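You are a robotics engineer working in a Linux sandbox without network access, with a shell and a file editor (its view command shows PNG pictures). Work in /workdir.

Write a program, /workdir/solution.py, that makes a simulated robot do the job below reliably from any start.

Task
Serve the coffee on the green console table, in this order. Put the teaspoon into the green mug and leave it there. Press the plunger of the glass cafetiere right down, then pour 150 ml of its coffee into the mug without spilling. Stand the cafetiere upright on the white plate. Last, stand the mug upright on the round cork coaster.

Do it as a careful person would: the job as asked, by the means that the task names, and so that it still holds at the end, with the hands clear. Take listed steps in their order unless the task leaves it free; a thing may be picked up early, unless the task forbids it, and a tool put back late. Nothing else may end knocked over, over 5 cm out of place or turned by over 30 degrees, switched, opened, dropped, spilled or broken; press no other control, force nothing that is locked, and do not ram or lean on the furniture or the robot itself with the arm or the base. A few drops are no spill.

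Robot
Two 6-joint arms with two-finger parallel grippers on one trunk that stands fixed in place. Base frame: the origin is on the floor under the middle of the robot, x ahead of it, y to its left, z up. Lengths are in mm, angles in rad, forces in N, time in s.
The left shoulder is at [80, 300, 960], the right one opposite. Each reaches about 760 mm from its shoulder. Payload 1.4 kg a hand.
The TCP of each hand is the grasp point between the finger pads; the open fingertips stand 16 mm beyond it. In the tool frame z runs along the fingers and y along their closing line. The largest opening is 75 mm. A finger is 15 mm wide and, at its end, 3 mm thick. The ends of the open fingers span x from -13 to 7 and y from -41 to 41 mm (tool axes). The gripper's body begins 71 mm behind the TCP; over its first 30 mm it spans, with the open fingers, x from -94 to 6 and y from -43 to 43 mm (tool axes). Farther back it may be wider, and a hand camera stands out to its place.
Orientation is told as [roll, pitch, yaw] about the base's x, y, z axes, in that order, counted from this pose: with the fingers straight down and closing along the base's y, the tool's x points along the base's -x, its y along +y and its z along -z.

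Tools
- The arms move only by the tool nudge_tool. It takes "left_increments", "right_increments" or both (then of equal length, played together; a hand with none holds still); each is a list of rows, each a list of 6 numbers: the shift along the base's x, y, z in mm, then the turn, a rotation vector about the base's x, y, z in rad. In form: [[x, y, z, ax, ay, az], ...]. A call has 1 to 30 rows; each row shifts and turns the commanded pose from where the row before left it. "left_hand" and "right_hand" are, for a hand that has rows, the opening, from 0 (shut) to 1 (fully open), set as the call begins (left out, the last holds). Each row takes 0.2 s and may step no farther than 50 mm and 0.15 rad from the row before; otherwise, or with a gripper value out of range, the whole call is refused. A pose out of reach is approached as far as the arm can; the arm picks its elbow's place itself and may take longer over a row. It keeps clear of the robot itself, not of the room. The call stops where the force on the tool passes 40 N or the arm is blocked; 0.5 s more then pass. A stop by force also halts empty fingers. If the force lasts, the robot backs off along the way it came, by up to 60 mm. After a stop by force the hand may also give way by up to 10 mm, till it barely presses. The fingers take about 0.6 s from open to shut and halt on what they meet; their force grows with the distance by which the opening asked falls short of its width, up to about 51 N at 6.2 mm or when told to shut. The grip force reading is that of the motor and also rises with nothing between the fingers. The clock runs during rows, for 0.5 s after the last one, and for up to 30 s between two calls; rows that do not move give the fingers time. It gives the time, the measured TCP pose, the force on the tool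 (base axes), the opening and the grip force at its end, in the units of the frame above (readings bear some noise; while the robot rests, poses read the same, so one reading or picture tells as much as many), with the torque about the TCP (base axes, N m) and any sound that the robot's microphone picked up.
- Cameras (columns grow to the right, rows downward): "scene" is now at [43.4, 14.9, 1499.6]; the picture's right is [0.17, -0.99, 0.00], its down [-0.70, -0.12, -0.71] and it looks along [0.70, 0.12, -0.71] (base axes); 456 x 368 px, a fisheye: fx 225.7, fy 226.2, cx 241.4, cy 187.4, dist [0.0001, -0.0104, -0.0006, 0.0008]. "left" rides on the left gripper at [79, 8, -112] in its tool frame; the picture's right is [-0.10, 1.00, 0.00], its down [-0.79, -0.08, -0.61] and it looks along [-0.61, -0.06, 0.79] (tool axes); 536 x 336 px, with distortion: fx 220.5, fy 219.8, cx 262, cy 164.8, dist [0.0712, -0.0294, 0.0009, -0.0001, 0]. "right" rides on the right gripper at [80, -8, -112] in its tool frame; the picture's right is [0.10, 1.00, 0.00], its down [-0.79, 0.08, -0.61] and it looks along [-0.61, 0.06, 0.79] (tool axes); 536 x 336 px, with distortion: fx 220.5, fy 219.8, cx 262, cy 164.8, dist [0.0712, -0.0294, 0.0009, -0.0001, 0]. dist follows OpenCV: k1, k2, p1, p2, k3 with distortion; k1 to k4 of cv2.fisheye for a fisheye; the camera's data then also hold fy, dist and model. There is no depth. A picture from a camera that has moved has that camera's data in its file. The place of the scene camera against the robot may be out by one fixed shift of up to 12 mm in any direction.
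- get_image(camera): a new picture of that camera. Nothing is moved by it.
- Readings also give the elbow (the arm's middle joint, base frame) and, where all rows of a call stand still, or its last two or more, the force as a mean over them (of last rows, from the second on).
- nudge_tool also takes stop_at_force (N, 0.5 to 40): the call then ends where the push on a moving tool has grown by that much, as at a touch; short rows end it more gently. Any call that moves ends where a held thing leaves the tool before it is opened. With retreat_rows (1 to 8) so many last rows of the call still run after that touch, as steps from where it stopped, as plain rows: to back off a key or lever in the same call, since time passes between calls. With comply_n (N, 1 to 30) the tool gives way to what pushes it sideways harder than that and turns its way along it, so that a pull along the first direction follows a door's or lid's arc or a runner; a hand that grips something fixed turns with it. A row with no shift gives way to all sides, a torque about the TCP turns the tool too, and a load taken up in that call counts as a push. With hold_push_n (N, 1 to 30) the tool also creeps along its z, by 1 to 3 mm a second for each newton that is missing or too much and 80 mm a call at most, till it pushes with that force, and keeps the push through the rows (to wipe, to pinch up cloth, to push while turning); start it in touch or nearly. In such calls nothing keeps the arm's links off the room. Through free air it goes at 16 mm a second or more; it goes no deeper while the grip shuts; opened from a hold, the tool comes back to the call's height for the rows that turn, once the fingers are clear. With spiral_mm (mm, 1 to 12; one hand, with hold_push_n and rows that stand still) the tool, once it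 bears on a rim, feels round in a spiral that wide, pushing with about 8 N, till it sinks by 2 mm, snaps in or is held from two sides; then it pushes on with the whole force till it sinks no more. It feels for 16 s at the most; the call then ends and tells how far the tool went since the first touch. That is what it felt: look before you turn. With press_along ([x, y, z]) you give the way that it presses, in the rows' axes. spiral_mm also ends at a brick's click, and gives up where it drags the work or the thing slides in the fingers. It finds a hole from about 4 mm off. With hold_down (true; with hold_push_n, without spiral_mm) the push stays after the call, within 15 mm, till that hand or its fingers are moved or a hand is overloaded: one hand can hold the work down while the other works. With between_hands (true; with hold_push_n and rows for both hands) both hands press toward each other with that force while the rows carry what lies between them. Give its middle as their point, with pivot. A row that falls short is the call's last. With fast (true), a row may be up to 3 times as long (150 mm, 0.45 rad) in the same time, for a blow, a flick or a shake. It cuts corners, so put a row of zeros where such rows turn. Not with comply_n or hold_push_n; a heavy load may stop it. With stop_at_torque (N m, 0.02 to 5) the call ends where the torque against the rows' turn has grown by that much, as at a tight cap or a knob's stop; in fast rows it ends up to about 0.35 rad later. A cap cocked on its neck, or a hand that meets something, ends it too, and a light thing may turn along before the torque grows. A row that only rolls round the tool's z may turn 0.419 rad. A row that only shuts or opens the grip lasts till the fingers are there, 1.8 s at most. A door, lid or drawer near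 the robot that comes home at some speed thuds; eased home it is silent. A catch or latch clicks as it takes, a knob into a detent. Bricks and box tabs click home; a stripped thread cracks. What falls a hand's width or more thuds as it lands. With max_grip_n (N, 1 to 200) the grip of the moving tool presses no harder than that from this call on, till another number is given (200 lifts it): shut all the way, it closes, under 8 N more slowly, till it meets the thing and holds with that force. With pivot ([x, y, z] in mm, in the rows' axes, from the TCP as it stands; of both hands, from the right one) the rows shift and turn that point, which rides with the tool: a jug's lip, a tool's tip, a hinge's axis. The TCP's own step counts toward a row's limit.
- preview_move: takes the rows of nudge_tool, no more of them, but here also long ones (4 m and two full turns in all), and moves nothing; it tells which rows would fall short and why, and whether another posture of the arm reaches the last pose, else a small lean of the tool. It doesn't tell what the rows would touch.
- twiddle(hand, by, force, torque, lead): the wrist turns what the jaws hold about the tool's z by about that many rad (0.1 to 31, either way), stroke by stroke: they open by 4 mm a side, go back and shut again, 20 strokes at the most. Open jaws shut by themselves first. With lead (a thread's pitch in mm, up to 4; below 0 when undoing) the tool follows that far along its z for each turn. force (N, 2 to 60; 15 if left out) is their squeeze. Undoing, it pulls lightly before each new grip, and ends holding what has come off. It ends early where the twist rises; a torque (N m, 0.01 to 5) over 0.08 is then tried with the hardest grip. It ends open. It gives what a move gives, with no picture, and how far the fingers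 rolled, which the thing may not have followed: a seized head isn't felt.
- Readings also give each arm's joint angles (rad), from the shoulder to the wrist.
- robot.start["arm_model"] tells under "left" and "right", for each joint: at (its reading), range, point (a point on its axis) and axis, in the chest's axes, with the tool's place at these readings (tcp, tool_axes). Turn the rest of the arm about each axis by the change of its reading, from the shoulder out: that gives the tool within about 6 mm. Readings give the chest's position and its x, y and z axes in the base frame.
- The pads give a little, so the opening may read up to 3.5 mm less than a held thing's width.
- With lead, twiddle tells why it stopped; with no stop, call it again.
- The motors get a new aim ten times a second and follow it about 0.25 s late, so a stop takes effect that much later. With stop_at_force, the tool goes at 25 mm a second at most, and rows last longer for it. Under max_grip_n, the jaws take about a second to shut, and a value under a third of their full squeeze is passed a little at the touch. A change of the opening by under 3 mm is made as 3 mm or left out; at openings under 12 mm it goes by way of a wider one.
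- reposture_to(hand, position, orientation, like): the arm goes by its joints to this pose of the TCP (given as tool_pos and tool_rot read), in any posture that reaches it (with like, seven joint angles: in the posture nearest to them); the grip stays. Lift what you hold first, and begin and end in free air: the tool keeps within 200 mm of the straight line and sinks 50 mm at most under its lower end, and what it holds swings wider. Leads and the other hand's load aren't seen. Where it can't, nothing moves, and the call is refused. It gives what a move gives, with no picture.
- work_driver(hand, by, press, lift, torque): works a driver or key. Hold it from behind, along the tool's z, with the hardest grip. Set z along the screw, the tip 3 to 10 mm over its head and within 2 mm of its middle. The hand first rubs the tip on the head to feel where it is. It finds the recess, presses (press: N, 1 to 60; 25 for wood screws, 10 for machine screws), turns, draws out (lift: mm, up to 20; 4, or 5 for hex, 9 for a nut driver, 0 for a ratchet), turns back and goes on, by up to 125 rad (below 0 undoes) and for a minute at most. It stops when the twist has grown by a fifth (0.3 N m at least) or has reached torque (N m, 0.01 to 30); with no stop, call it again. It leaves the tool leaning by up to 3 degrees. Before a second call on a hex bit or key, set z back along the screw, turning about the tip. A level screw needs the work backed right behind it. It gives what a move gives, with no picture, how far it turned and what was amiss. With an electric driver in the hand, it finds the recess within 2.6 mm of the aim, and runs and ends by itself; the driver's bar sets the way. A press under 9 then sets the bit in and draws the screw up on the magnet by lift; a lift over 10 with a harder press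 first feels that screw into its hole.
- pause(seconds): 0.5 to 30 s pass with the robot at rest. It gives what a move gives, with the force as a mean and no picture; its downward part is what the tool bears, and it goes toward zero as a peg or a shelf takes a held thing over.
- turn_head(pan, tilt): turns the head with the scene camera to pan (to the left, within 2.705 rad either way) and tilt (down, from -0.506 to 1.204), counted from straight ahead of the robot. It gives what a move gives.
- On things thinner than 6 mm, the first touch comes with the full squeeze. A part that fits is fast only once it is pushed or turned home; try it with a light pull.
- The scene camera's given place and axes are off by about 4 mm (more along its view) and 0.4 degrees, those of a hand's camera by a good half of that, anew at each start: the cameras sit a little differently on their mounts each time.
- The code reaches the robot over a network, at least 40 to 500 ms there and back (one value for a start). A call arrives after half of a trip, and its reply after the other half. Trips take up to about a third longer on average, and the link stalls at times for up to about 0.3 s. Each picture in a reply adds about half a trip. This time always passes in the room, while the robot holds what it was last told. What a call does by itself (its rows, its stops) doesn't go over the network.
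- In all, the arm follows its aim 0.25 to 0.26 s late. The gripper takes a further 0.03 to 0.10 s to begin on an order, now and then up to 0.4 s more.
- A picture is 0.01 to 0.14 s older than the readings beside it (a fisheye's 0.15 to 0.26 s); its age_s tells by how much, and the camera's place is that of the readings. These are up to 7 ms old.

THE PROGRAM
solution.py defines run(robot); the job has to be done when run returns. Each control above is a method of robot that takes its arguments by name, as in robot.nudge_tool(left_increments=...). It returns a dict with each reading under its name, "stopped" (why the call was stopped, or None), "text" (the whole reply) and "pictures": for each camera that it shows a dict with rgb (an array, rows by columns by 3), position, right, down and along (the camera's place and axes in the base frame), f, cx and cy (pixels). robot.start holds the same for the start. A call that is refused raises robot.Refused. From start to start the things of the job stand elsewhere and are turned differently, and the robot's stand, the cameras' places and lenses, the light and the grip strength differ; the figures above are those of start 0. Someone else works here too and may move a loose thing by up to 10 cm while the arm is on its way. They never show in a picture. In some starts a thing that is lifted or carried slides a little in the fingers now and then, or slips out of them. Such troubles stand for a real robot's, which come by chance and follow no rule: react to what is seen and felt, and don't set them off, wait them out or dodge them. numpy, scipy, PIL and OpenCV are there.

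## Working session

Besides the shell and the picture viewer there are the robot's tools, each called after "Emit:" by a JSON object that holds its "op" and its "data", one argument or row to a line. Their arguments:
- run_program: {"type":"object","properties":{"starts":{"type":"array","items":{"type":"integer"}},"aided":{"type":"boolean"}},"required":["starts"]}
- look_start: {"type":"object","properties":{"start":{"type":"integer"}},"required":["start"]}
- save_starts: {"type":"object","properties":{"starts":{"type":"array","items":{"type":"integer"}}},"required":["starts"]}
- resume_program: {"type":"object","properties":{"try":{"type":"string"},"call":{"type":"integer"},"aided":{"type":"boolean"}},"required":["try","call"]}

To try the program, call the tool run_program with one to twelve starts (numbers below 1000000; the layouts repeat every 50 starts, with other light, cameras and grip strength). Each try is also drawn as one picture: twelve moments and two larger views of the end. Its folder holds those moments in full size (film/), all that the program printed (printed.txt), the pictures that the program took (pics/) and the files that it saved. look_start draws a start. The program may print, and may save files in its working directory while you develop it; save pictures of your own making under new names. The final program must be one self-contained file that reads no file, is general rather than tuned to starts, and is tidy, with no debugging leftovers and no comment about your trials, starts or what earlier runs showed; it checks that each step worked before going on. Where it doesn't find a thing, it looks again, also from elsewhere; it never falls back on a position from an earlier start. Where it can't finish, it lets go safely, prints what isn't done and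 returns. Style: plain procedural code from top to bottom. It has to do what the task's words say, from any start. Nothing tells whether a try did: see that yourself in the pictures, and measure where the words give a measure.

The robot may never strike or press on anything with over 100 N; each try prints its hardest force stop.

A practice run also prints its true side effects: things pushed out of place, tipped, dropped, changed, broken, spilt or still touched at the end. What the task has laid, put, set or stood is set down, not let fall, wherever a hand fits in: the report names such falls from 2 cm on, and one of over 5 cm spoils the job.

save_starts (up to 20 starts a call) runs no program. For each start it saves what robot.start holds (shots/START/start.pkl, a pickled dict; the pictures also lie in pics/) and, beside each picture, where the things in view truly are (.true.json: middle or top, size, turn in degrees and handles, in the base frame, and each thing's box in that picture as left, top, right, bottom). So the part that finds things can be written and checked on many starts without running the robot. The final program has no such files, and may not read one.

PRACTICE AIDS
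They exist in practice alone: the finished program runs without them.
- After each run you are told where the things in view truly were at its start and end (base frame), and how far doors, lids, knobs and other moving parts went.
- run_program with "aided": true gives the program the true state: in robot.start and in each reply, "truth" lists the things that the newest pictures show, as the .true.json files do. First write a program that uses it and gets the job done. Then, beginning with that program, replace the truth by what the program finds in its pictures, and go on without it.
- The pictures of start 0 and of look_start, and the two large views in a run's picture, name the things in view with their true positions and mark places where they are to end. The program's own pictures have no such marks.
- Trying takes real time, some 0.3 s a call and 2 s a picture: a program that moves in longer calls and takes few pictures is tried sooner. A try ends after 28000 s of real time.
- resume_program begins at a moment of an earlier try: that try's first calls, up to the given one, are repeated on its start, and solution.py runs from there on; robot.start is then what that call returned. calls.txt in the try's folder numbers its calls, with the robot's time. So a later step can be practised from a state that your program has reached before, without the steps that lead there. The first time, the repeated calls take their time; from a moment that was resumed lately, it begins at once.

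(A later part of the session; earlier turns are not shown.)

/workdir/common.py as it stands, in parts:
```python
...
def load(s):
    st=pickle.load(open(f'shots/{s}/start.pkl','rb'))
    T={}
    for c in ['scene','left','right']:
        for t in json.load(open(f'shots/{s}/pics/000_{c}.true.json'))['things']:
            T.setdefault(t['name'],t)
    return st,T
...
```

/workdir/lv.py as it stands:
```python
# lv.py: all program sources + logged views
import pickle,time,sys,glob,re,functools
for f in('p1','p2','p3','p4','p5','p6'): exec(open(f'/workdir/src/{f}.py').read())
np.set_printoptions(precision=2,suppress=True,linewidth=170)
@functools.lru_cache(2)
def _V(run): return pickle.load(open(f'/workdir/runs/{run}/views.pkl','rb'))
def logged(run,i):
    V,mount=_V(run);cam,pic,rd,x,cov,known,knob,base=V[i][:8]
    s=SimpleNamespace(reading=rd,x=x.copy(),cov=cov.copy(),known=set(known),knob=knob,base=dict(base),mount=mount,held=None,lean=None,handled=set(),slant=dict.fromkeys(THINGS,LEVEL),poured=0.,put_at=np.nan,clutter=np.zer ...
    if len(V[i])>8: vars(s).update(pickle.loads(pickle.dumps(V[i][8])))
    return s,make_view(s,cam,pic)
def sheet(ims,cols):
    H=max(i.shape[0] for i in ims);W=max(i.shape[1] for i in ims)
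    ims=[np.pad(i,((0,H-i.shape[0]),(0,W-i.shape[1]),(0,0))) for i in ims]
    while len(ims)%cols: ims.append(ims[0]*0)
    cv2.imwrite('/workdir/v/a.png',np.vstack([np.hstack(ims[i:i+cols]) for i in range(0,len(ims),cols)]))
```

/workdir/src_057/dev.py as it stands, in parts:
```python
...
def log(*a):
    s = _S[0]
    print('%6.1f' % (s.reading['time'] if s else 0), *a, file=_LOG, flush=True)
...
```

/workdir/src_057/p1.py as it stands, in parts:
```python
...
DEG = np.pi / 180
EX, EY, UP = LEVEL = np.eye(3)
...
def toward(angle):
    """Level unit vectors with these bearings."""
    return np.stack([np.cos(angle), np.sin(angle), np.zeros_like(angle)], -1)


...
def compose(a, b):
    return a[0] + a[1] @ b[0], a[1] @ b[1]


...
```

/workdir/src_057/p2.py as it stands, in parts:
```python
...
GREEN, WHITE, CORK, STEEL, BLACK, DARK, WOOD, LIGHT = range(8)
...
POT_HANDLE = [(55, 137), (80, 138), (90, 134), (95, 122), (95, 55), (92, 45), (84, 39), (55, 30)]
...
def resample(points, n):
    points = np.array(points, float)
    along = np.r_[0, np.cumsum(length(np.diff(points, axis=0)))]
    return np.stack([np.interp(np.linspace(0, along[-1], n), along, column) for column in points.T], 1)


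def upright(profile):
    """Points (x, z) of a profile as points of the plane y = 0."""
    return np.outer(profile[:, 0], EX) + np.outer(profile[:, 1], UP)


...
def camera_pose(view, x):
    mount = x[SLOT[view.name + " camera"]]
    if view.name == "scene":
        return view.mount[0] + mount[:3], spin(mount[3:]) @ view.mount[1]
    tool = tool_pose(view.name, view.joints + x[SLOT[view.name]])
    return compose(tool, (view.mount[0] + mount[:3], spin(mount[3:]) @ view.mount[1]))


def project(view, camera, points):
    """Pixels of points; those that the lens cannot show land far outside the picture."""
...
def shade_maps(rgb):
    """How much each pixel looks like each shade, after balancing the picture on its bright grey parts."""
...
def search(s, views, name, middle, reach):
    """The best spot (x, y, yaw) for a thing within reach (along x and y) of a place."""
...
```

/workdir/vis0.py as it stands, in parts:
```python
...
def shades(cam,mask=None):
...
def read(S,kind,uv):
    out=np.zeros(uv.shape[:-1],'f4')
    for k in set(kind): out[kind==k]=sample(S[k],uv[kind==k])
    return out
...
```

```bash
cd /workdir; cat > t56.py <<'E'
from lv import *
def prev_right(run,i):
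    V,_=_V(run) if False else pickle.load(open(f'/workdir/runs/{run}/views.pkl','rb'))
    return max(j for j in range(i) if V[j][0]=='right')
ims=[]
for a in sys.argv[1:]:
    run,i=a.split('/');i=int(i)
    j=prev_right(run,i)
    for k in (j,i):
        s,v=logged(run,k)
        im=cv2.cvtColor(v.picture['rgb'],cv2.COLOR_RGB2BGR).copy()
        arm=s.arm['right']
        c=project(v,compose(arm.planned,v.mount),np.array([(30,-40,85),(-25,-40,165)]))
        (l,t),(r,b)=np.sort(c,0).astype(int)
        cv2.rectangle(im,(l,t),(r,b),(0,255,255),1)
        cv2.putText(im,f'{run[-3:]}/{k}',(5,15),0,0.5,(0,0,255),1)
        ims.append(im[:, 100:500])
sheet(ims,4)
E
export OMP_NUM_THREADS=1 OPENBLAS_NUM_THREADS=1; python t56.py 062_start179/100 062_start175/93 062_start179/112 062_start179/125 062_start181/109 062_start180/113
```

```text
(no output)
```

View /workdir/v/a.png

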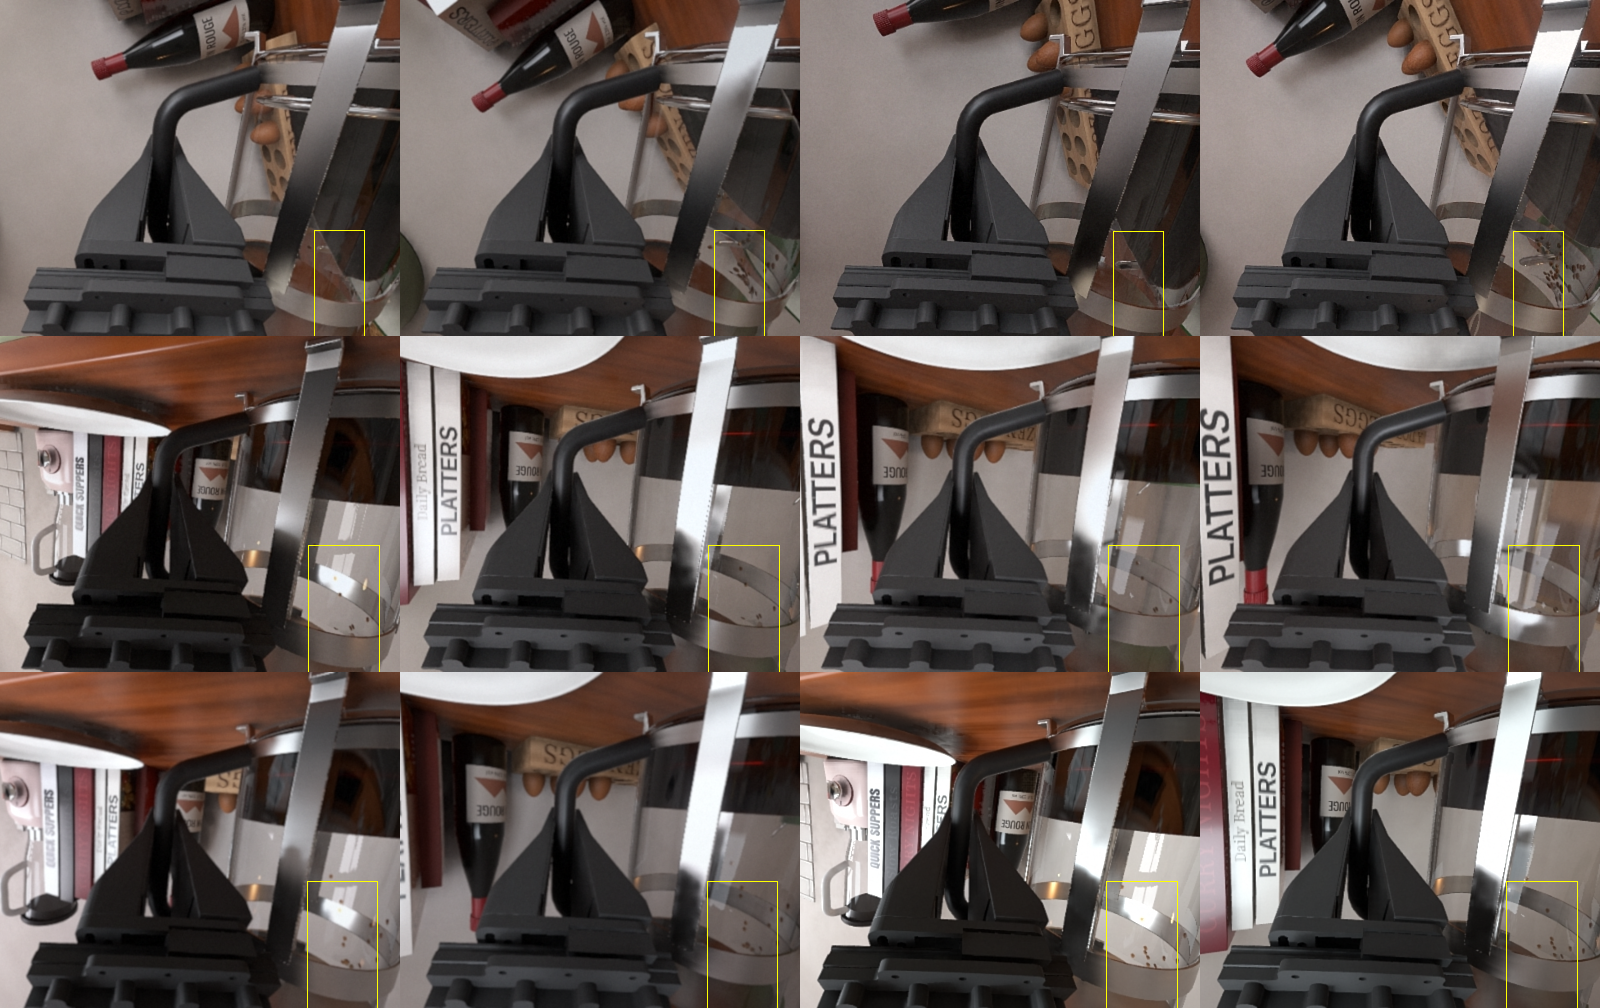

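```bash
cd /workdir; for d in runs/0[3-6]*; do [ -f $d/views.pkl ] && [ -f $d/log.txt ] || continue; n=$(grep -c LIKE $d/log.txt); [ $n -gt 0 ] && echo -n "$(basename $d):$n[$(grep -E 'LIKE 0\.[0-5]' $d/log.txt | awk '{printf "%s ", $3}')] "; done; echo; df -h /workdir | tail -1; grep -n "def pot_outline" -A32 src/p2.py; grep -n "def make_view" -A22 src/p2.py; grep -n "def project" -A14 src/p[12].py
```

```text
036_start101:1[] 036_start103:2[0.30 ] 036_start104:1[] 036_start107:1[] 036_start109:1[] 036_start110:2[] 036_start111:1[] 036_start112:1[] 036_start126:2[0.09 ] 036_start138:3[0.25 0.15 ] 036_start143:1[] 037_start115:3[] 037_start116:3[] 037_start117:3[] 037_start120:3[] 037_start121:3[] 037_start122:3[] 037_start128:3[0.58 ] 038_start130:3[] 038_start131:3[] 038_start132:3[] 038_start134:3[] 038_start135:3[] 038_start136:3[0.52 ] 038_start137:5[0.23 0.22 ] 038_start139:3[0.35 0.41 ] 038_start142:4[0.19 ] 039_start137:4[] 040_start137:8[0.18 ] 041_start137:10[0.35 ] 042_start137:2[] 043_start137:3[] 044_start137:4[] 045_start137:2[] 046_start137:2[] 047_start137:7[] 048_start137:7[] 049_start137:2[] 050_start137:6[0.56 ] 051_start146:10[0.11 0.50 0.38 ] 051_start147:6[] 051_start148:7[] 051_start149:7[0.49 ] 051_start156:7[] 051_start160:6[] 051_start168:7[0.52 ] 051_start178:7[] 051_start187:7[] 051_start195:8[] 052_start150:6[] 052_start151:7[] 052_start152:7[] 052_start153:6[0.57 ] 052_start154:7[] 052_start155:8[0.52 ] 053_start157:7[] 053_start158:1[0.27 ] 053_start159:7[] 053_start161:7[] 053_start162:7[] 053_start163:8[] 053_start165:7[0.56 ] 055_start158:6[0.41 0.56 ] 055_start164:6[0.53 ] 055_start166:6[] 055_start167:7[0.41 0.39 ] 055_start169:7[] 055_start170:8[0.50 ] 055_start171:7[] 055_start172:8[] 055_start173:8[] 055_start174:6[] 056_start158:1[]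 057_start158:5[] 058_start158:12[0.45 ] 059_start158:15[0.38 ] 060_start158:13[0.40 ] 061_start158:33[0.55 ] 062_start175:37[0.31 ] 062_start176:34[0.45 ] 062_start177:40[0.14 ] 062_start179:41[0.40 0.28 0.33 ] 062_start180:41[0.47 0.18 0.33 0.57 ] 062_start181:40[0.47 0.27 0.54 0.42 ] 062_start182:39[0.33 ] 062_start183:40[0.22 0.56 0.39 ] 062_start184:38[0.51 ] 062_start185:36[0.56 ] 
/dev/vda        252G   34G   48G  42% /
65:def pot_outline(knob):
66-    heights = np.outer([35, 44, 53, 62], UP)
67-    parts = [knob_outline(knob), circle(49, 178, STEEL, 16, -1), tube(upright(resample(POT_HANDLE, 22)), DARK, 5.7),
68-             tube(np.outer([168, 174, 180], UP), STEEL, 49.0, is_round=True), tube(heights, BLACK, 43.0, is_round=True)]
69-    for middle in np.arange(4) * np.pi / 2:         # the coffee shows between the four steel straps
70-        spokes = toward(middle + np.linspace(-30, 30, 5) * DEG)
71-        parts.append(edge(47 * spokes + 29 * UP, BLACK, facing=spokes, is_round=True))
72-        for side in (-1, 1):
73-            spoke = toward(middle + side * 37.5 * DEG)
74-            parts.append(edge(48 * spoke + heights, BLACK, facing=spoke, tangent=side * UP))
75-    return np.vstack(parts)
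76-
77-
78-def spoon_outline():
79-    stem = resample(SPOON_STEM, 12)
80-    bowl = toward(np.linspace(-145, 145, 13) * DEG) * [21, 14, 0] + 8 * UP
81-    end = edge(np.array([(-118, 2, 1.5), (-118, 0, 1.5), (-118, -2, 1.5)]), STEEL)
82-    return np.vstack([tube(upright(stem), STEEL, stem[:, 2]), edge(bowl, STEEL, is_round=True), end])
83-
84-
85-def outline(s, name):
86-    if name == "pot":
87-        return pot_outline(s.knob)
88-    return {"mug": mug_outline, "spoon": spoon_outline, "plate": lambda: circle(99, 19, WHITE, 40),
89-            "coaster": lambda: circle(50, 3, CORK, 28)}[name]()
90-
91-
92-def behind_cylinder(points, eye, radius, height):
93-    """Whether an upright cylinder at the origin stands between points and the eye."""
94-    ray = eye - points
95-    t = np.clip(-np.sum(points[..., :2] * ray[..., :2], -1) / np.sum(ray[..., :2] ** 2, -1), 0, 1)
96-    nearest = points + t[..., None] * ray
97-    depth = np.sqrt(np.maximum(radius ** 2 - np.sum(nearest[..., :2] ** 2, -1), 0))
228:def make_view(s, name, picture):
229-    view = SimpleNamespace(name=name, picture=picture, mount=camera_as_read(picture), shades=shade_maps(picture["rgb"]))
230-    if name != "scene":
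231-        view.joints = joints_for(name, compose(view.mount, inverse(s.mount[name])))
232-        view.mount = s.mount[name]
233-    view.shades[:, robot_mask(s, view)] = np.nan
234-    return view
235-
236-
237-def sample(view, shade, pixels):
238-    """Shade values at pixels; NaN outside the picture and on the robot."""
239-    where = np.broadcast_arrays(shade, pixels[..., 1], pixels[..., 0])
240-    return map_coordinates(view.shades, where, order=1, cval=np.nan)
241-
242-
243-def hidden_by_others(s, name, points, eye):
244-    hidden = np.zeros(points.shape[:-1], bool)
245-    for other in BODY:
246-        if other != name and other in s.known:
247-            hidden |= behind_cylinder(points - place(s, other), eye - place(s, other), *BODY[other])
248-    return hidden
249-
250-
src/p2.py:175:def project(view, camera, points):
src/p2.py-176-    """Pixels of points; those that the lens cannot show land far outside the picture."""
src/p2.py-177-    x, y, z = np.moveaxis((points - camera[0]) @ camera[1], -1, 0)
src/p2.py-178-    lens, k, r = view.picture, view.picture["dist"], np.hypot(x, y) + 1e-9
src/p2.py-179-    angle = np.arctan2(r, z)
src/p2.py-180-    if lens["model"] == "fisheye":
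src/p2.py-181-        scale = angle * np.polyval([k[3], k[2], k[1], k[0], 1], angle ** 2) / r
src/p2.py-182-    else:
src/p2.py-183-        t = np.tan(np.minimum(angle, 1.45))
src/p2.py-184-        scale = t * np.polyval([k[4], k[1], k[0], 1], np.minimum(t * t, 2.4)) / r
src/p2.py-185-    return np.stack([lens["cx"] + lens["f"] * x * scale, lens["cy"] + lens["fy"] * y * scale], -1)
src/p2.py-186-
src/p2.py-187-
src/p2.py-188-def shade_maps(rgb):
src/p2.py-189-    """How much each pixel looks like each shade, after balancing the picture on its bright grey parts."""
```

```bash
cd /workdir; cat > t57.py <<'E'
# collect the right-camera pictures of every hold of the pot
from lv import *
import os
D=[]
for d in sorted(glob.glob('runs/0[3-6]*')):
    run=os.path.basename(d)
    if not os.path.exists(d+'/views.pkl') or not os.path.exists(d+'/log.txt'): continue
    L=open(d+'/log.txt').read().split('\n')
    like={};last=None
    for l in L:
        m=re.search(r'pic (\d+) right',l)
        if m: last=int(m[1])
        m=re.search(r'LIKE (\S+)',l)
        if m: like[last]=float(m[1])
    if not like: continue
    V,mount=pickle.load(open(d+'/views.pkl','rb'))
    if len(V[0])<=8: continue
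    hold_=[]
    for i,v in enumerate(V):
        if v[0]!='right': continue
        if v[8].get('held')!='pot' or 'arm' not in v[8] or not hasattr(v[8]['arm']['right'],'planned'): 
            if hold_: D.append(hold_)
            hold_=[];continue
        arm=v[8]['arm']['right']
        if hold_ and i not in like and not arm.weight:
            D.append(hold_);hold_=[]
        if hold_ and i not in like: continue
        s,view=logged(run,i)
        hold_.append(dict(run=run,i=i,like=like.get(i),picture=view.picture,mount=view.mount,planned=arm.planned,cam=camera_pose(view,s.x),nan=np.isnan(view.shades[0]),gap=v[2]['right_finger_gap']))
    if hold_: D.append(hold_)
D=[h for h in D if len(h)>1]
print(len(D),sum(map(len,D)))
pickle.dump(D,open('/tmp/holds.pkl','wb'))
E
export OMP_NUM_THREADS=1 OPENBLAS_NUM_THREADS=1; time python t57.py; sed -n 1,64p src/p2.py; sed -n 188,227p src/p2.py;  sed -n 250,300p src/p2.py; grep -n "def find_part" -A22 src/p4.py
```

```text
117 917


# ---------------------------------------------------------------- outlines of the things
# A thing's frame has its origin on the table; x points to the handle of the mug or the cafetiere, and along the
# spoon to the tip of its bowl. An outline is a table with a row for each edge point: place, tangent, the side from
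# which it can be seen, distance from that place to the silhouette, the shade inside, and whether yaw leaves it alone.

GREEN, WHITE, CORK, STEEL, BLACK, DARK, WOOD, LIGHT = range(8)
KNOB_UP, KNOB_DOWN = 327.0, 209.0
BODY = {"mug": (43.0, 100.0), "pot": (47.0, 185.0)}     # radius and height of what hides other things
MUG_WALL = np.array([(40.5, 9), (42, 30), (42.3, 60), (43, 98)])
MUG_HANDLE = [(48, 86), (60, 85), (72, 78), (77, 62), (75, 45), (65, 32), (48, 28)]
POT_HANDLE = [(55, 137), (80, 138), (90, 134), (95, 122), (95, 55), (92, 45), (84, 39), (55, 30)]
SPOON_STEM = np.array([(-116, 1.5, 4.5), (-92, 2, 4.5), (-68, 6, 3.5), (-48, 11, 2.8), (-30, 13, 2.5)])


def resample(points, n):
    points = np.array(points, float)
    along = np.r_[0, np.cumsum(length(np.diff(points, axis=0)))]
    return np.stack([np.interp(np.linspace(0, along[-1], n), along, column) for column in points.T], 1)


def upright(profile):
    """Points (x, z) of a profile as points of the plane y = 0."""
    return np.outer(profile[:, 0], EX) + np.outer(profile[:, 1], UP)


def edge(points, shade, radius=0.0, facing=0.0, is_round=False, tangent=None):
    """Outline rows for a curve that runs anticlockwise round its shade, as the viewer sees it."""
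    rows = np.zeros((len(points), 12))
    rows[:, :3], rows[:, 6:9], rows[:, 9], rows[:, 10], rows[:, 11] = points, facing, radius, shade, is_round
    rows[:, 3:6] = unit(np.gradient(points, axis=0)) if tangent is None else tangent
    return rows


def tube(points, shade, radius, **kind):
    tangent = unit(np.gradient(points, axis=0))
    return np.vstack([edge(points, shade, radius, tangent=side * tangent, **kind) for side in (1, -1)])


def circle(radius, height, shade, n, outward=0.0, sense=1):
    """A level circle, seen from outside (outward 1), from across the middle (-1) or from anywhere (0)."""
    spokes = toward(np.arange(n) * 2 * np.pi / n)
    return edge(radius * spokes + height * UP, shade, facing=outward * spokes, is_round=True,
                tangent=sense * np.cross(UP, spokes))


def knob_outline(height, n=8):
    angles = np.arange(n) * 2 * np.pi / n
    return np.vstack([edge(np.tile(height * UP, (n, 1)), BLACK, 12.0, is_round=True,
                           tangent=np.outer(np.cos(angles), UP) + np.outer(np.sin(angles), across))
                      for across in (EX, EY)])


def rim_outline(n):
    return np.vstack([circle(40.3, 99.7, GREEN, n, 1, -1), circle(40, 98, LIGHT, n, -1)])


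def mug_outline():
    wall = resample(MUG_WALL, 10)
    return np.vstack([tube(wall[:, 1:] * UP, GREEN, wall[:, 0], is_round=True), circle(36.5, 1, GREEN, 16, 1),
                      rim_outline(32), tube(upright(resample(MUG_HANDLE, 12)), GREEN, 5.0)])


def shade_maps(rgb):
    """How much each pixel looks like each shade, after balancing the picture on its bright grey parts."""
    image = cv2.GaussianBlur(np.float32(rgb), (0, 0), 0.7)
    pixels = image[::4, ::4].reshape(-1, 3)
    grey = pixels[(pixels.max(1) < 1.6 * pixels.min(1)) & (pixels.max(1) < 245) & (pixels.min(1) > 70)]
    white = np.median(grey[grey[:, 1] >= np.median(grey[:, 1])], 0) if len(grey) > 200 else [162, 150, 142]
    r, g, b = np.moveaxis(image / np.float32(white), -1, 0)
    red, yellow, bright = (r - g) / (r + g + 0.07), (g - b) / (g + b + 0.07), np.maximum(r, g)
    green = ramp(yellow - red, 0.08, 0.36)
    return np.stack([green, ramp(b, 0.35, 1.2), ramp(g, 0.38, 0.58) * ramp(yellow, 0.04, 0.12) * ramp(red, 0.0, 0.06),
                     ramp(red, 0.23, 0.05) * ramp(bright, 0.1, 0.3) * (1 - green), ramp(bright, 0.7, 0.15) * (1 - green),
                     ramp(bright, 0.9, 0.3) * ramp(red, 0.25, 0.08) * (1 - green), ramp(red, 0.12, 0.19),
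                     np.log(bright + 0.03)])


def robot_mask(s, view):
    """The pixels that the robot itself covers."""
    camera, mask = camera_pose(view, s.x), np.zeros(view.picture["rgb"].shape[:2], np.uint8)
    ring = toward(np.arange(10) * np.pi / 5)
    for hand in SIDE:
        gap, shapes = s.reading[hand + "_finger_gap"], []
        if hand == view.name:
            shapes.append(np.array(list(product((8, -94), (-45, 45), (-70, -100)))))
            finger = np.array([(7, 0, 16), (7, 3, 16), (-5, 3, 16), (7, 7, -8), (7, 0, -70), (7, 12, -30),
                               (-60, 0, -40), (-60, 14, -40), (7, 12, -70)]) + gap / 2 * EY
            root = np.array([(7, 12, -30), (7, 32, -58), (7, 32, -72), (7, 0, -72), (-50, 20, -50)]) + gap / 2 * EY
            shapes += [part * [1, side, 1] for part in (finger, root) for side in (-1, 1)]
            outlines = [project(view, view.mount, shape) for shape in shapes]
        else:
            balls = arm_balls(hand, true_joints(s, hand), gap)
            outlines = []
            for ball in balls[unit(balls[:, :3] - camera[0]) @ camera[1][:, 2] > 0.3]:
                sight = unit(ball[:3] - camera[0])
                across = unit(np.cross(sight, camera[1][:, 0]))
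                outlines.append(project(view, camera, ball[:3] + (ball[3] + 6) * ring @ [across, np.cross(sight, across), sight]))
        for points in outlines:
            cv2.fillConvexPoly(mask, cv2.convexHull(np.int32(np.round(points))), 1)
    return cv2.dilate(mask, np.ones((7, 7), np.uint8)) > 0



def contrasts(s, view, name, rows, spots):
    """For each spot (x, y, yaw) and outline row: the shade inside less that outside; NaN where it cannot be seen."""
    camera = camera_pose(view, s.x)
    origin, angle = np.c_[spots[:, :2], np.full(len(spots), s.base[name])][:, None], spots[:, 2:]
    points, normal, shows = silhouette(rows, yawed((camera[0] - origin) @ s.slant[name], -angle), name)
    points, normal = origin + yawed(points, angle) @ s.slant[name].T, yawed(normal, angle) @ s.slant[name].T
    step = np.clip(length(points - camera[0]) / 160, 2.5, 5.0)[..., None]
    depth = np.where(rows[:, 9:10] > 0, np.minimum(step, rows[:, 9:10]), step)
    inside, outside = (sample(view, rows[:, 10], project(view, camera, points + d * normal)) for d in (-depth, step))
    return np.where(shows & ~hidden_by_others(s, name, points, camera[0]), inside - outside, np.nan)


def scores(s, views, name, rows, spots):
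    """The evidence for a thing at each spot: edges that show count for it, edges that are missing against it."""
    parts = np.array_split(spots, 1 + len(spots) // 2000)
    return sum(np.concatenate([np.nansum(contrasts(s, view, name, rows, part) - 0.15, 1) for part in parts])
               for view in views)


def support(s, views, name, spot):
    """The mean contrast of a thing's outline at a spot; it is low as well where little of it can be seen."""
    rows = outline(s, name)
    found = np.hstack([contrasts(s, view, name, rows, spot[None]) for view in views])
    return np.nansum(found) / max(np.isfinite(found).sum(), 0.25 * len(rows))


def search(s, views, name, middle, reach):
    """The best spot (x, y, yaw) for a thing within reach (along x and y) of a place."""
    rows = outline(s, name)
    xs, ys = (middle[i] + np.arange(-reach[i], reach[i] + 1, 5.0) for i in (0, 1))
    spots = np.array(list(product(xs, ys, [0.0])))
    if len(s.clutter):
        spots = spots[spots[:, 0] < np.maximum(np.interp(spots[:, 1], s.clutter[:, 1], s.clutter[:, 0]) - 45, xs[0] + 1)]
    spots = spots[np.argsort(-scores(s, views, name, rows[rows[:, 11] > 0][::2], spots))[:min(60, 10 + len(spots) // 25)]]
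    if not rows[:, 11].all():
        spots = (spots[:, None] + np.outer(np.arange(-180, 180, 5) * DEG, UP)).reshape(-1, 3)
    best = spots[np.argmax(scores(s, views, name, rows, spots))]
    spots = best + np.array(list(product([-2.0, 0, 2], [-2.0, 0, 2], np.arange(-4, 5, 2) * DEG)))
    return spots[np.argmax(scores(s, views, name, rows, spots))]


def find_edges(view, shade, pixels, normal, reach):
    """How far along its normal each edge point finds the sharpest fall of its shade, and how sharp that is."""
    offsets = np.arange(-reach - 2, reach + 2.01, 0.5)
    profile = sample(view, shade[:, None], pixels[:, None] + offsets[:, None] * normal[:, None])
    fall, offsets = np.nan_to_num(profile[:, :-6] - profile[:, 6:]), offsets[3:-3]
    best = np.argmax((fall * (1 - 0.3 * (offsets / (reach + 1)) ** 2))[:, 1:-1], 1) + 1
    before, peak, after = (fall[np.arange(len(best)), best + i] for i in (-1, 0, 1))
    between = np.clip((after - before) / np.maximum(2 * peak - before - after, 1e-3), -1, 1)
    return offsets[best] + 0.25 * between, np.clip(peak, 0, 1)
real	0m25.611s
user	0m17.365s
sys	0m5.746s
```

```bash
cd /workdir; cat > t58.py <<'E'
from lv import *
D=pickle.load(open('/tmp/holds.pkl','rb'))
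ims=[]
for h in D:
    for a,b in zip(h,h[1:]):
        if b['like'] is not None and b['like']<0.43 and not b['run'].startswith(('062_start179','062_start180','062_start181','062_start175')):
            for p in (a,b):
                im=cv2.cvtColor(p['picture']['rgb'],cv2.COLOR_RGB2BGR).copy()[:,180:500]
                im=cv2.resize(np.uint8(255*(im/255.)**0.7),None,fx=0.66,fy=0.66,interpolation=cv2.INTER_AREA)
                cv2.putText(im,f"{p['run'][:3]}_{p['run'][-3:]}/{p['i']} {p['like']}",(3,215),0,0.45,(0,255,255),1)
                ims.append(im)
print(len(ims)//2)
sheet(ims,8)
E
python t58.py; grep -n "def find_part" -A22 src/p*.py
```

```text
23
src/p2.py:384:def find_part(s, view, name, rows, pose, spread, swell=0.7):
src/p2.py-385-    """The shift (of about this spread) that lays a part of a thing in this pose on a picture, and its edges' strength."""
src/p2.py-386-    camera = camera_pose(view, s.x)
src/p2.py-387-    step, _, strength = fit(s, view, {name: rows}, lambda step: (camera, [shifted(pose, spread * step)]), 3, swell)
src/p2.py-388-    return spread * step, strength
```

View /workdir/v/a.png

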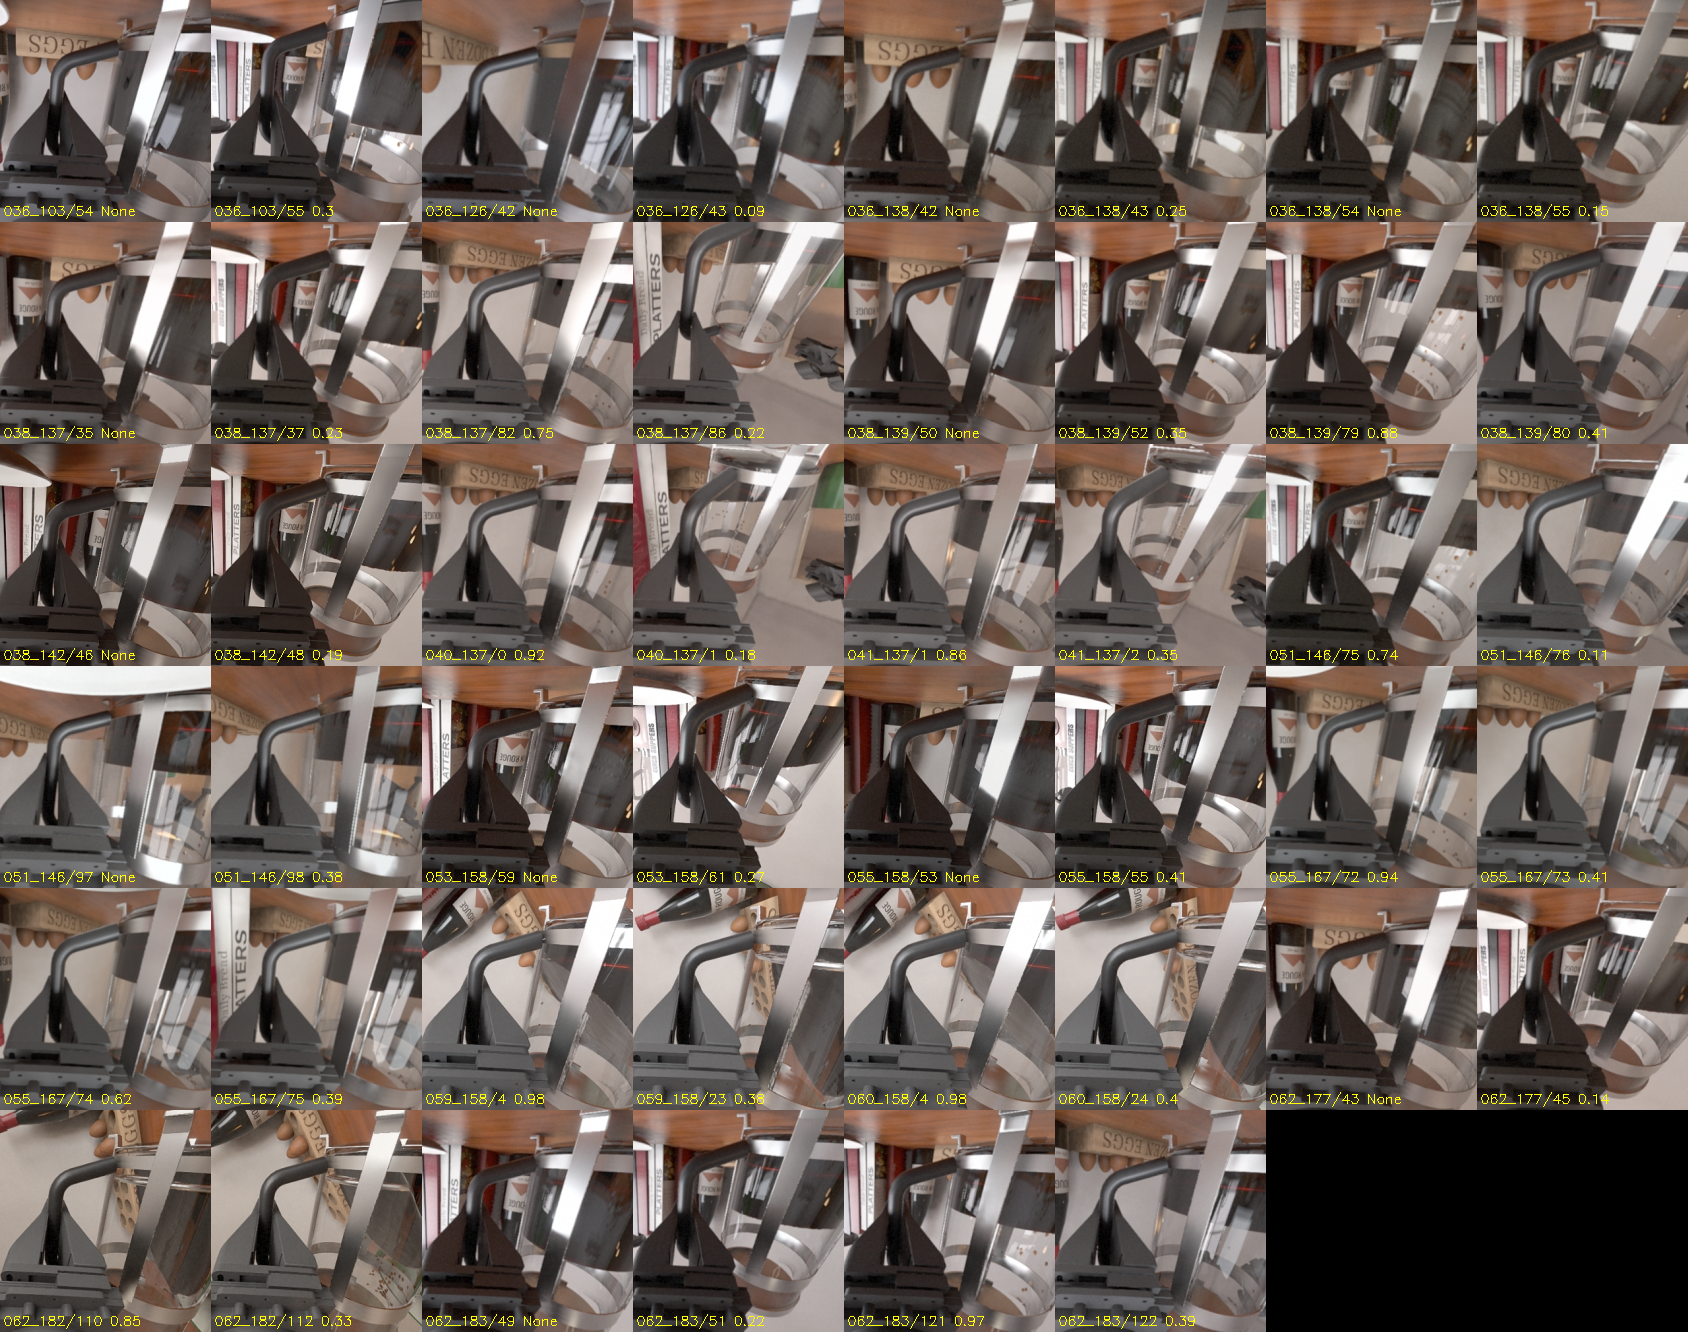

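```bash
cd /workdir; cat > t59.py <<'E'
from lv import *
D=pickle.load(open('/tmp/holds.pkl','rb'))
REAL={'036_103/55','036_126/43','036_138/43','036_138/55','038_137/37','038_137/86','038_139/52','038_142/48','040_137/1','041_137/2','051_146/76','053_158/61','055_158/55','062_177/45','062_183/51'}
def tag(p): return f"{p['run'][:3]}_{p['run'][-3:]}/{p['i']}"
def field(p,blur,eps):
    l=shade_maps(p['picture']['rgb'])[LIGHT]
    l=cv2.GaussianBlur(l,(0,0),blur);l[p['nan']]=np.nan
    gy,gx=np.nan_to_num(np.gradient(l))
    return np.float32(np.dstack([gx*gx-gy*gy,2*gx*gy])/(gx*gx+gy*gy+eps**2)[...,None])
def box(p,c):
    v=SimpleNamespace(picture=p['picture'])
    k=project(v,compose(p['planned'],p['mount']),np.array(c))
    (l,t),(r,b)=np.clip(np.sort(k,0).astype(int),0,None);return l,t,r,b
if __name__=='__main__':
  p=D[-1][0]
  for c in [(95,0,45),(55,0,30),(30,-40,85),(-25,-40,165),(34,-34,20),(34,-34,165),(0,-48,20),(0,-48,165),(48,0,20),(48,0,165),(-34,-34,20)]:
    print(c,project(SimpleNamespace(picture=p['picture']),compose(p['planned'],p['mount']),np.array([c]))[0])
  for blur,eps in ((1.5,.02),(1.5,.04),(2.5,.02)):
    rows=[]
    for h in D:
        F=[field(p,blur,eps) for p in h]
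        for k in range(1,len(h)):
            if h[k]['like'] is None: continue
            out=[]
            for (l,t,r,b) in ((250,0,536,336),(250,0,480,150),(380,150,536,336)):
                m=cv2.matchTemplate(F[k][t:b,l:r],F[k-1][t+4:b-4,l+4:r-4],cv2.TM_CCORR_NORMED)
                out.append(m.max())
            rows.append((tag(h[k]),h[k]['like'],*out))
    print(blur,eps)
    for j in (2,3,4):
        print(' real',' '.join('%.2f'%r[j] for r in sorted([r for r in rows if r[0] in REAL],key=lambda r:-r[j])))
        print(' same',' '.join('%s:%.2f'%(r[0],r[j]) for r in sorted([r for r in rows if r[0] not in REAL],key=lambda r:r[j])[:9]))
E
export OMP_NUM_THREADS=1 OPENBLAS_NUM_THREADS=1; time python t59.py
```

```text
(95, 0, 45) [266.55 114.19]
(55, 0, 30) [346.39  91.3 ]
(30, -40, 85) [411.36 231.49]
(-25, -40, 165) [462.52 358.33]
(34, -34, 20) [448.2   68.74]
(34, -34, 165) [355.   342.83]
(0, -48, 20) [581.36  79.4 ]
(0, -48, 165) [430.34 374.66]
(48, 0, 20) [364.94  71.3 ]
(48, 0, 165) [315.07 288.77]
(-34, -34, 20) [607.35  90.16]
1.5 0.02
 real 0.38 0.26 0.19 0.18 0.16 0.16 0.15 0.14 0.13 0.12 0.11 0.09 0.08 0.08 0.01
 same 041_137/6:0.18 037_121/79:0.18 062_177/119:0.21 062_179/112:0.25 051_146/49:0.25 062_181/109:0.25 062_180/113:0.25 061_158/3:0.30 038_136/49:0.30
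 real 0.47 0.39 0.26 0.26 0.24 0.21 0.20 0.19 0.19 0.17 0.15 0.14 0.12 0.09 0.06
 same 041_137/6:0.17 062_177/119:0.19 037_121/79:0.22 051_146/49:0.24 062_181/109:0.28 062_185/99:0.28 062_179/112:0.29 062_183/121:0.29 061_158/3:0.29
 real 0.33 0.19 0.15 0.12 0.12 0.11 0.10 0.09 0.07 0.06 0.04 0.04 0.04 0.03 0.00
 same 037_121/79:0.15 051_187/62:0.18 040_137/7:0.20 053_157/83:0.24 062_177/119:0.24 053_162/74:0.26 038_136/49:0.26 052_155/75:0.26 051_146/49:0.27
1.5 0.04
 real 0.39 0.27 0.20 0.18 0.16 0.16 0.15 0.14 0.14 0.12 0.10 0.09 0.09 0.08 0.02
 same 041_137/6:0.16 037_121/79:0.17 062_177/119:0.22 062_179/112:0.25 051_146/49:0.25 062_180/113:0.26 062_181/109:0.26 061_158/3:0.30 038_136/49:0.31
 real 0.49 0.40 0.27 0.27 0.25 0.22 0.21 0.19 0.18 0.15 0.15 0.13 0.13 0.09 0.06
 same 041_137/6:0.17 037_121/79:0.20 062_177/119:0.21 051_146/49:0.25 062_181/109:0.29 061_158/3:0.30 062_179/112:0.31 057_158/7:0.31 062_184/107:0.32
 real 0.31 0.19 0.18 0.16 0.11 0.11 0.10 0.07 0.06 0.05 0.05 0.03 0.02 0.02 -0.00
 same 037_121/79:0.14 051_187/62:0.17 040_137/7:0.21 051_146/109:0.24 062_177/119:0.24 053_157/83:0.25 053_162/74:0.27 052_155/75:0.27 062_179/112:0.27
2.5 0.02
 real 0.42 0.29 0.19 0.18 0.18 0.17 0.15 0.15 0.14 0.13 0.11 0.08 0.08 0.08 0.01
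 same 041_137/6:0.19 037_121/79:0.19 062_177/119:0.24 062_179/112:0.26 062_180/113:0.27 062_181/109:0.27 051_146/49:0.29 038_136/49:0.34 061_158/3:0.34
 real 0.50 0.44 0.31 0.28 0.26 0.24 0.21 0.20 0.20 0.17 0.15 0.14 0.13 0.09 0.05
 same 041_137/6:0.19 062_177/119:0.20 037_121/79:0.23 051_146/49:0.26 062_179/112:0.30 062_183/121:0.31 062_184/107:0.32 062_185/99:0.32 062_181/109:0.32
 real 0.35 0.20 0.18 0.16 0.10 0.10 0.09 0.07 0.06 0.05 0.05 0.03 0.02 0.02 -0.01
 same 051_187/62:0.19 037_121/79:0.20 040_137/7:0.20 052_155/75:0.26 053_162/74:0.26 053_163/68:0.27 052_152/106:0.28 062_177/119:0.28 053_157/83:0.28
real	1m33.881s
user	1m24.450s
sys	0m9.311s
```

```bash
cd /workdir; cat > t60.py <<'E'
from t59 import *
def lines(p):
    v=SimpleNamespace(picture=p['picture']);cam=compose(p['planned'],p['mount'])
    P=lambda pts: project(v,cam,np.array(pts,float))
    return dict(handle=P(upright(resample(POT_HANDLE[4:],8))),
      strap1=P([48*toward(-37.5*DEG)+z*UP for z in np.linspace(15,130,8)]),strap2=P([48*toward(-52.5*DEG)+z*UP for z in np.linspace(15,130,8)]),
      low=P([48*toward(a*DEG)+24*UP for a in np.linspace(10,-75,8)]),
      top=P([48*toward(a*DEG)+140*UP for a in np.linspace(-40,-200,16)]),
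      lid=P([48*toward(a*DEG)+166*UP for a in np.linspace(-40,-200,16)]))
def mask(p,names,w):
    m=np.zeros((336,536),np.uint8);L=lines(p)
    for n in names: cv2.polylines(m,[np.int32(L[n])],False,1,w+(14 if n=='handle' else 0))
    return m
if __name__=='__main__':
    ims=[]
    for t in ('062_179/112','062_179/100','062_177/119','041_137/6','037_121/79','051_146/49','055_158/55','036_126/43'):
        h,k=[(h,k) for h in D for k in range(len(h)) if tag(h[k])==t][0]
        for p in h[k-1:k+1]:
            im=cv2.cvtColor(p['picture']['rgb'],cv2.COLOR_RGB2BGR).copy()
            for n,l in lines(p).items(): cv2.polylines(im,[np.int32(l)],False,(0,255,255),1)
            cv2.putText(im,tag(p),(190,330),0,0.5,(0,255,255),1)
            ims.append(im[:,180:])
    sheet(ims,4)
E
python t60.py
```

```text
(no output)
```

View /workdir/v/a.png

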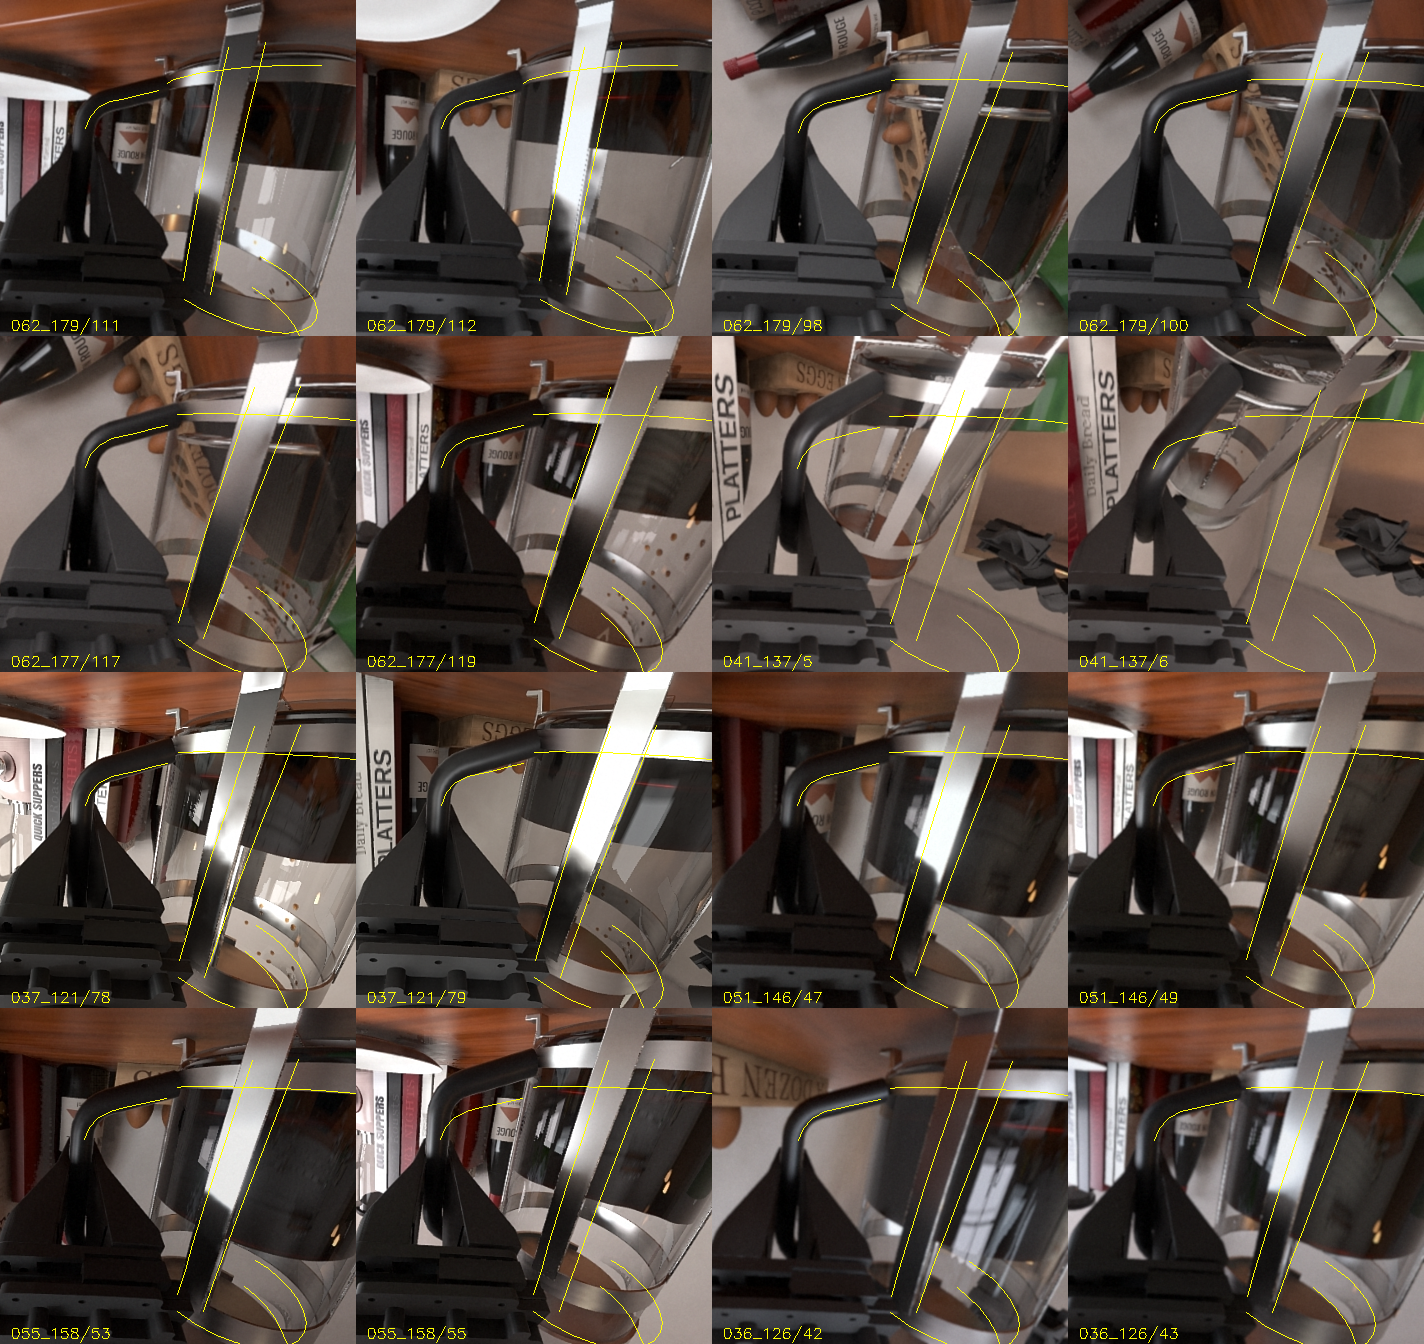

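```bash
cd /workdir; cat > t61.py <<'E'
from t60 import *
REAL|={'041_137/6'}
R=3
res={}
for h in D:
    F=[field(p,1.5,.03) for p in h]
    for k in range(1,len(h)):
        if h[k]['like'] is None or h[k]['run'].startswith(('040','041')) and tag(h[k]) not in REAL: continue
        for names,w in ((('handle','low'),24),(('handle','low','strap1','strap2'),24),(('handle','low','strap1','strap2','lid'),24),(('low','strap1','strap2'),24),(('handle','low','strap1','strap2','lid'),36)):
            m=mask(h[k],names,w)[...,None].astype(np.float32)
            a,b=F[k-1]*m,F[k]*m
            sc=cv2.matchTemplate(b,a[R:-R,R:-R],cv2.TM_CCORR_NORMED).max()
            res.setdefault((names,w),[]).append((tag(h[k]),h[k]['like'],sc))
pickle.dump(res,open('/tmp/res.pkl','wb'))
for key,rows in res.items():
    print(key)
    print(' real',' '.join('%s:%.2f'%(r[0],r[2]) for r in sorted([r for r in rows if r[0] in REAL],key=lambda r:-r[2])[:6]))
    print(' same&lowlike',' '.join('%s:%.2f'%(r[0][4:],r[2]) for r in sorted([r for r in rows if r[0] not in REAL and r[1]<0.6],key=lambda r:r[2])[:14]))
E
export OMP_NUM_THREADS=1 OPENBLAS_NUM_THREADS=1; time python t61.py
```

```text
(('handle', 'low'), 24)
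 real 036_126/43:0.50 051_146/76:0.50 041_137/2:0.24 055_158/55:0.22 038_142/48:0.21 040_137/1:0.21
 same&lowlike 180/113:0.22 181/109:0.23 179/112:0.28 181/120:0.44 139/80:0.52 146/98:0.56 146/87:0.57 158/83:0.60 180/137:0.61 164/70:0.61 155/75:0.63 183/122:0.64 165/76:0.65 128/65:0.67
(('handle', 'low', 'strap1', 'strap2'), 24)
 real 036_126/43:0.45 051_146/76:0.43 041_137/6:0.24 055_158/55:0.21 041_137/2:0.20 040_137/1:0.18
 same&lowlike 180/113:0.31 181/109:0.34 179/112:0.35 181/120:0.44 146/98:0.54 158/83:0.54 139/80:0.54 168/69:0.55 146/87:0.55 128/65:0.55 149/78:0.55 183/122:0.56 136/73:0.58 164/70:0.59
(('handle', 'low', 'strap1', 'strap2', 'lid'), 24)
 real 036_126/43:0.43 051_146/76:0.40 041_137/6:0.24 041_137/2:0.19 055_158/55:0.19 040_137/1:0.18
 same&lowlike 180/113:0.30 181/109:0.33 179/112:0.34 181/120:0.42 146/98:0.50 146/87:0.52 139/80:0.53 168/69:0.54 149/78:0.54 158/83:0.54 128/65:0.55 183/122:0.56 180/137:0.58 136/73:0.58
(('low', 'strap1', 'strap2'), 24)
 real 036_126/43:0.39 051_146/76:0.39 041_137/6:0.22 055_158/55:0.19 041_137/2:0.10 040_137/1:0.10
 same&lowlike 180/113:0.30 179/112:0.30 181/109:0.33 181/120:0.37 168/69:0.40 149/78:0.40 146/98:0.42 158/83:0.44 146/87:0.46 167/73:0.49 128/65:0.53 137/13:0.55 183/122:0.57 136/73:0.57
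(('handle', 'low', 'strap1', 'strap2', 'lid'), 36)
 real 036_126/43:0.47 051_146/76:0.38 041_137/2:0.22 041_137/6:0.22 055_158/55:0.21 040_137/1:0.16
 same&lowlike 180/113:0.29 179/112:0.29 181/109:0.29 181/120:0.42 146/98:0.45 146/87:0.48 139/80:0.53 128/65:0.54 136/73:0.54 155/75:0.55 183/122:0.55 158/83:0.55 168/69:0.56 180/137:0.56
real	1m22.965s
user	1m19.185s
sys	0m3.622s
```

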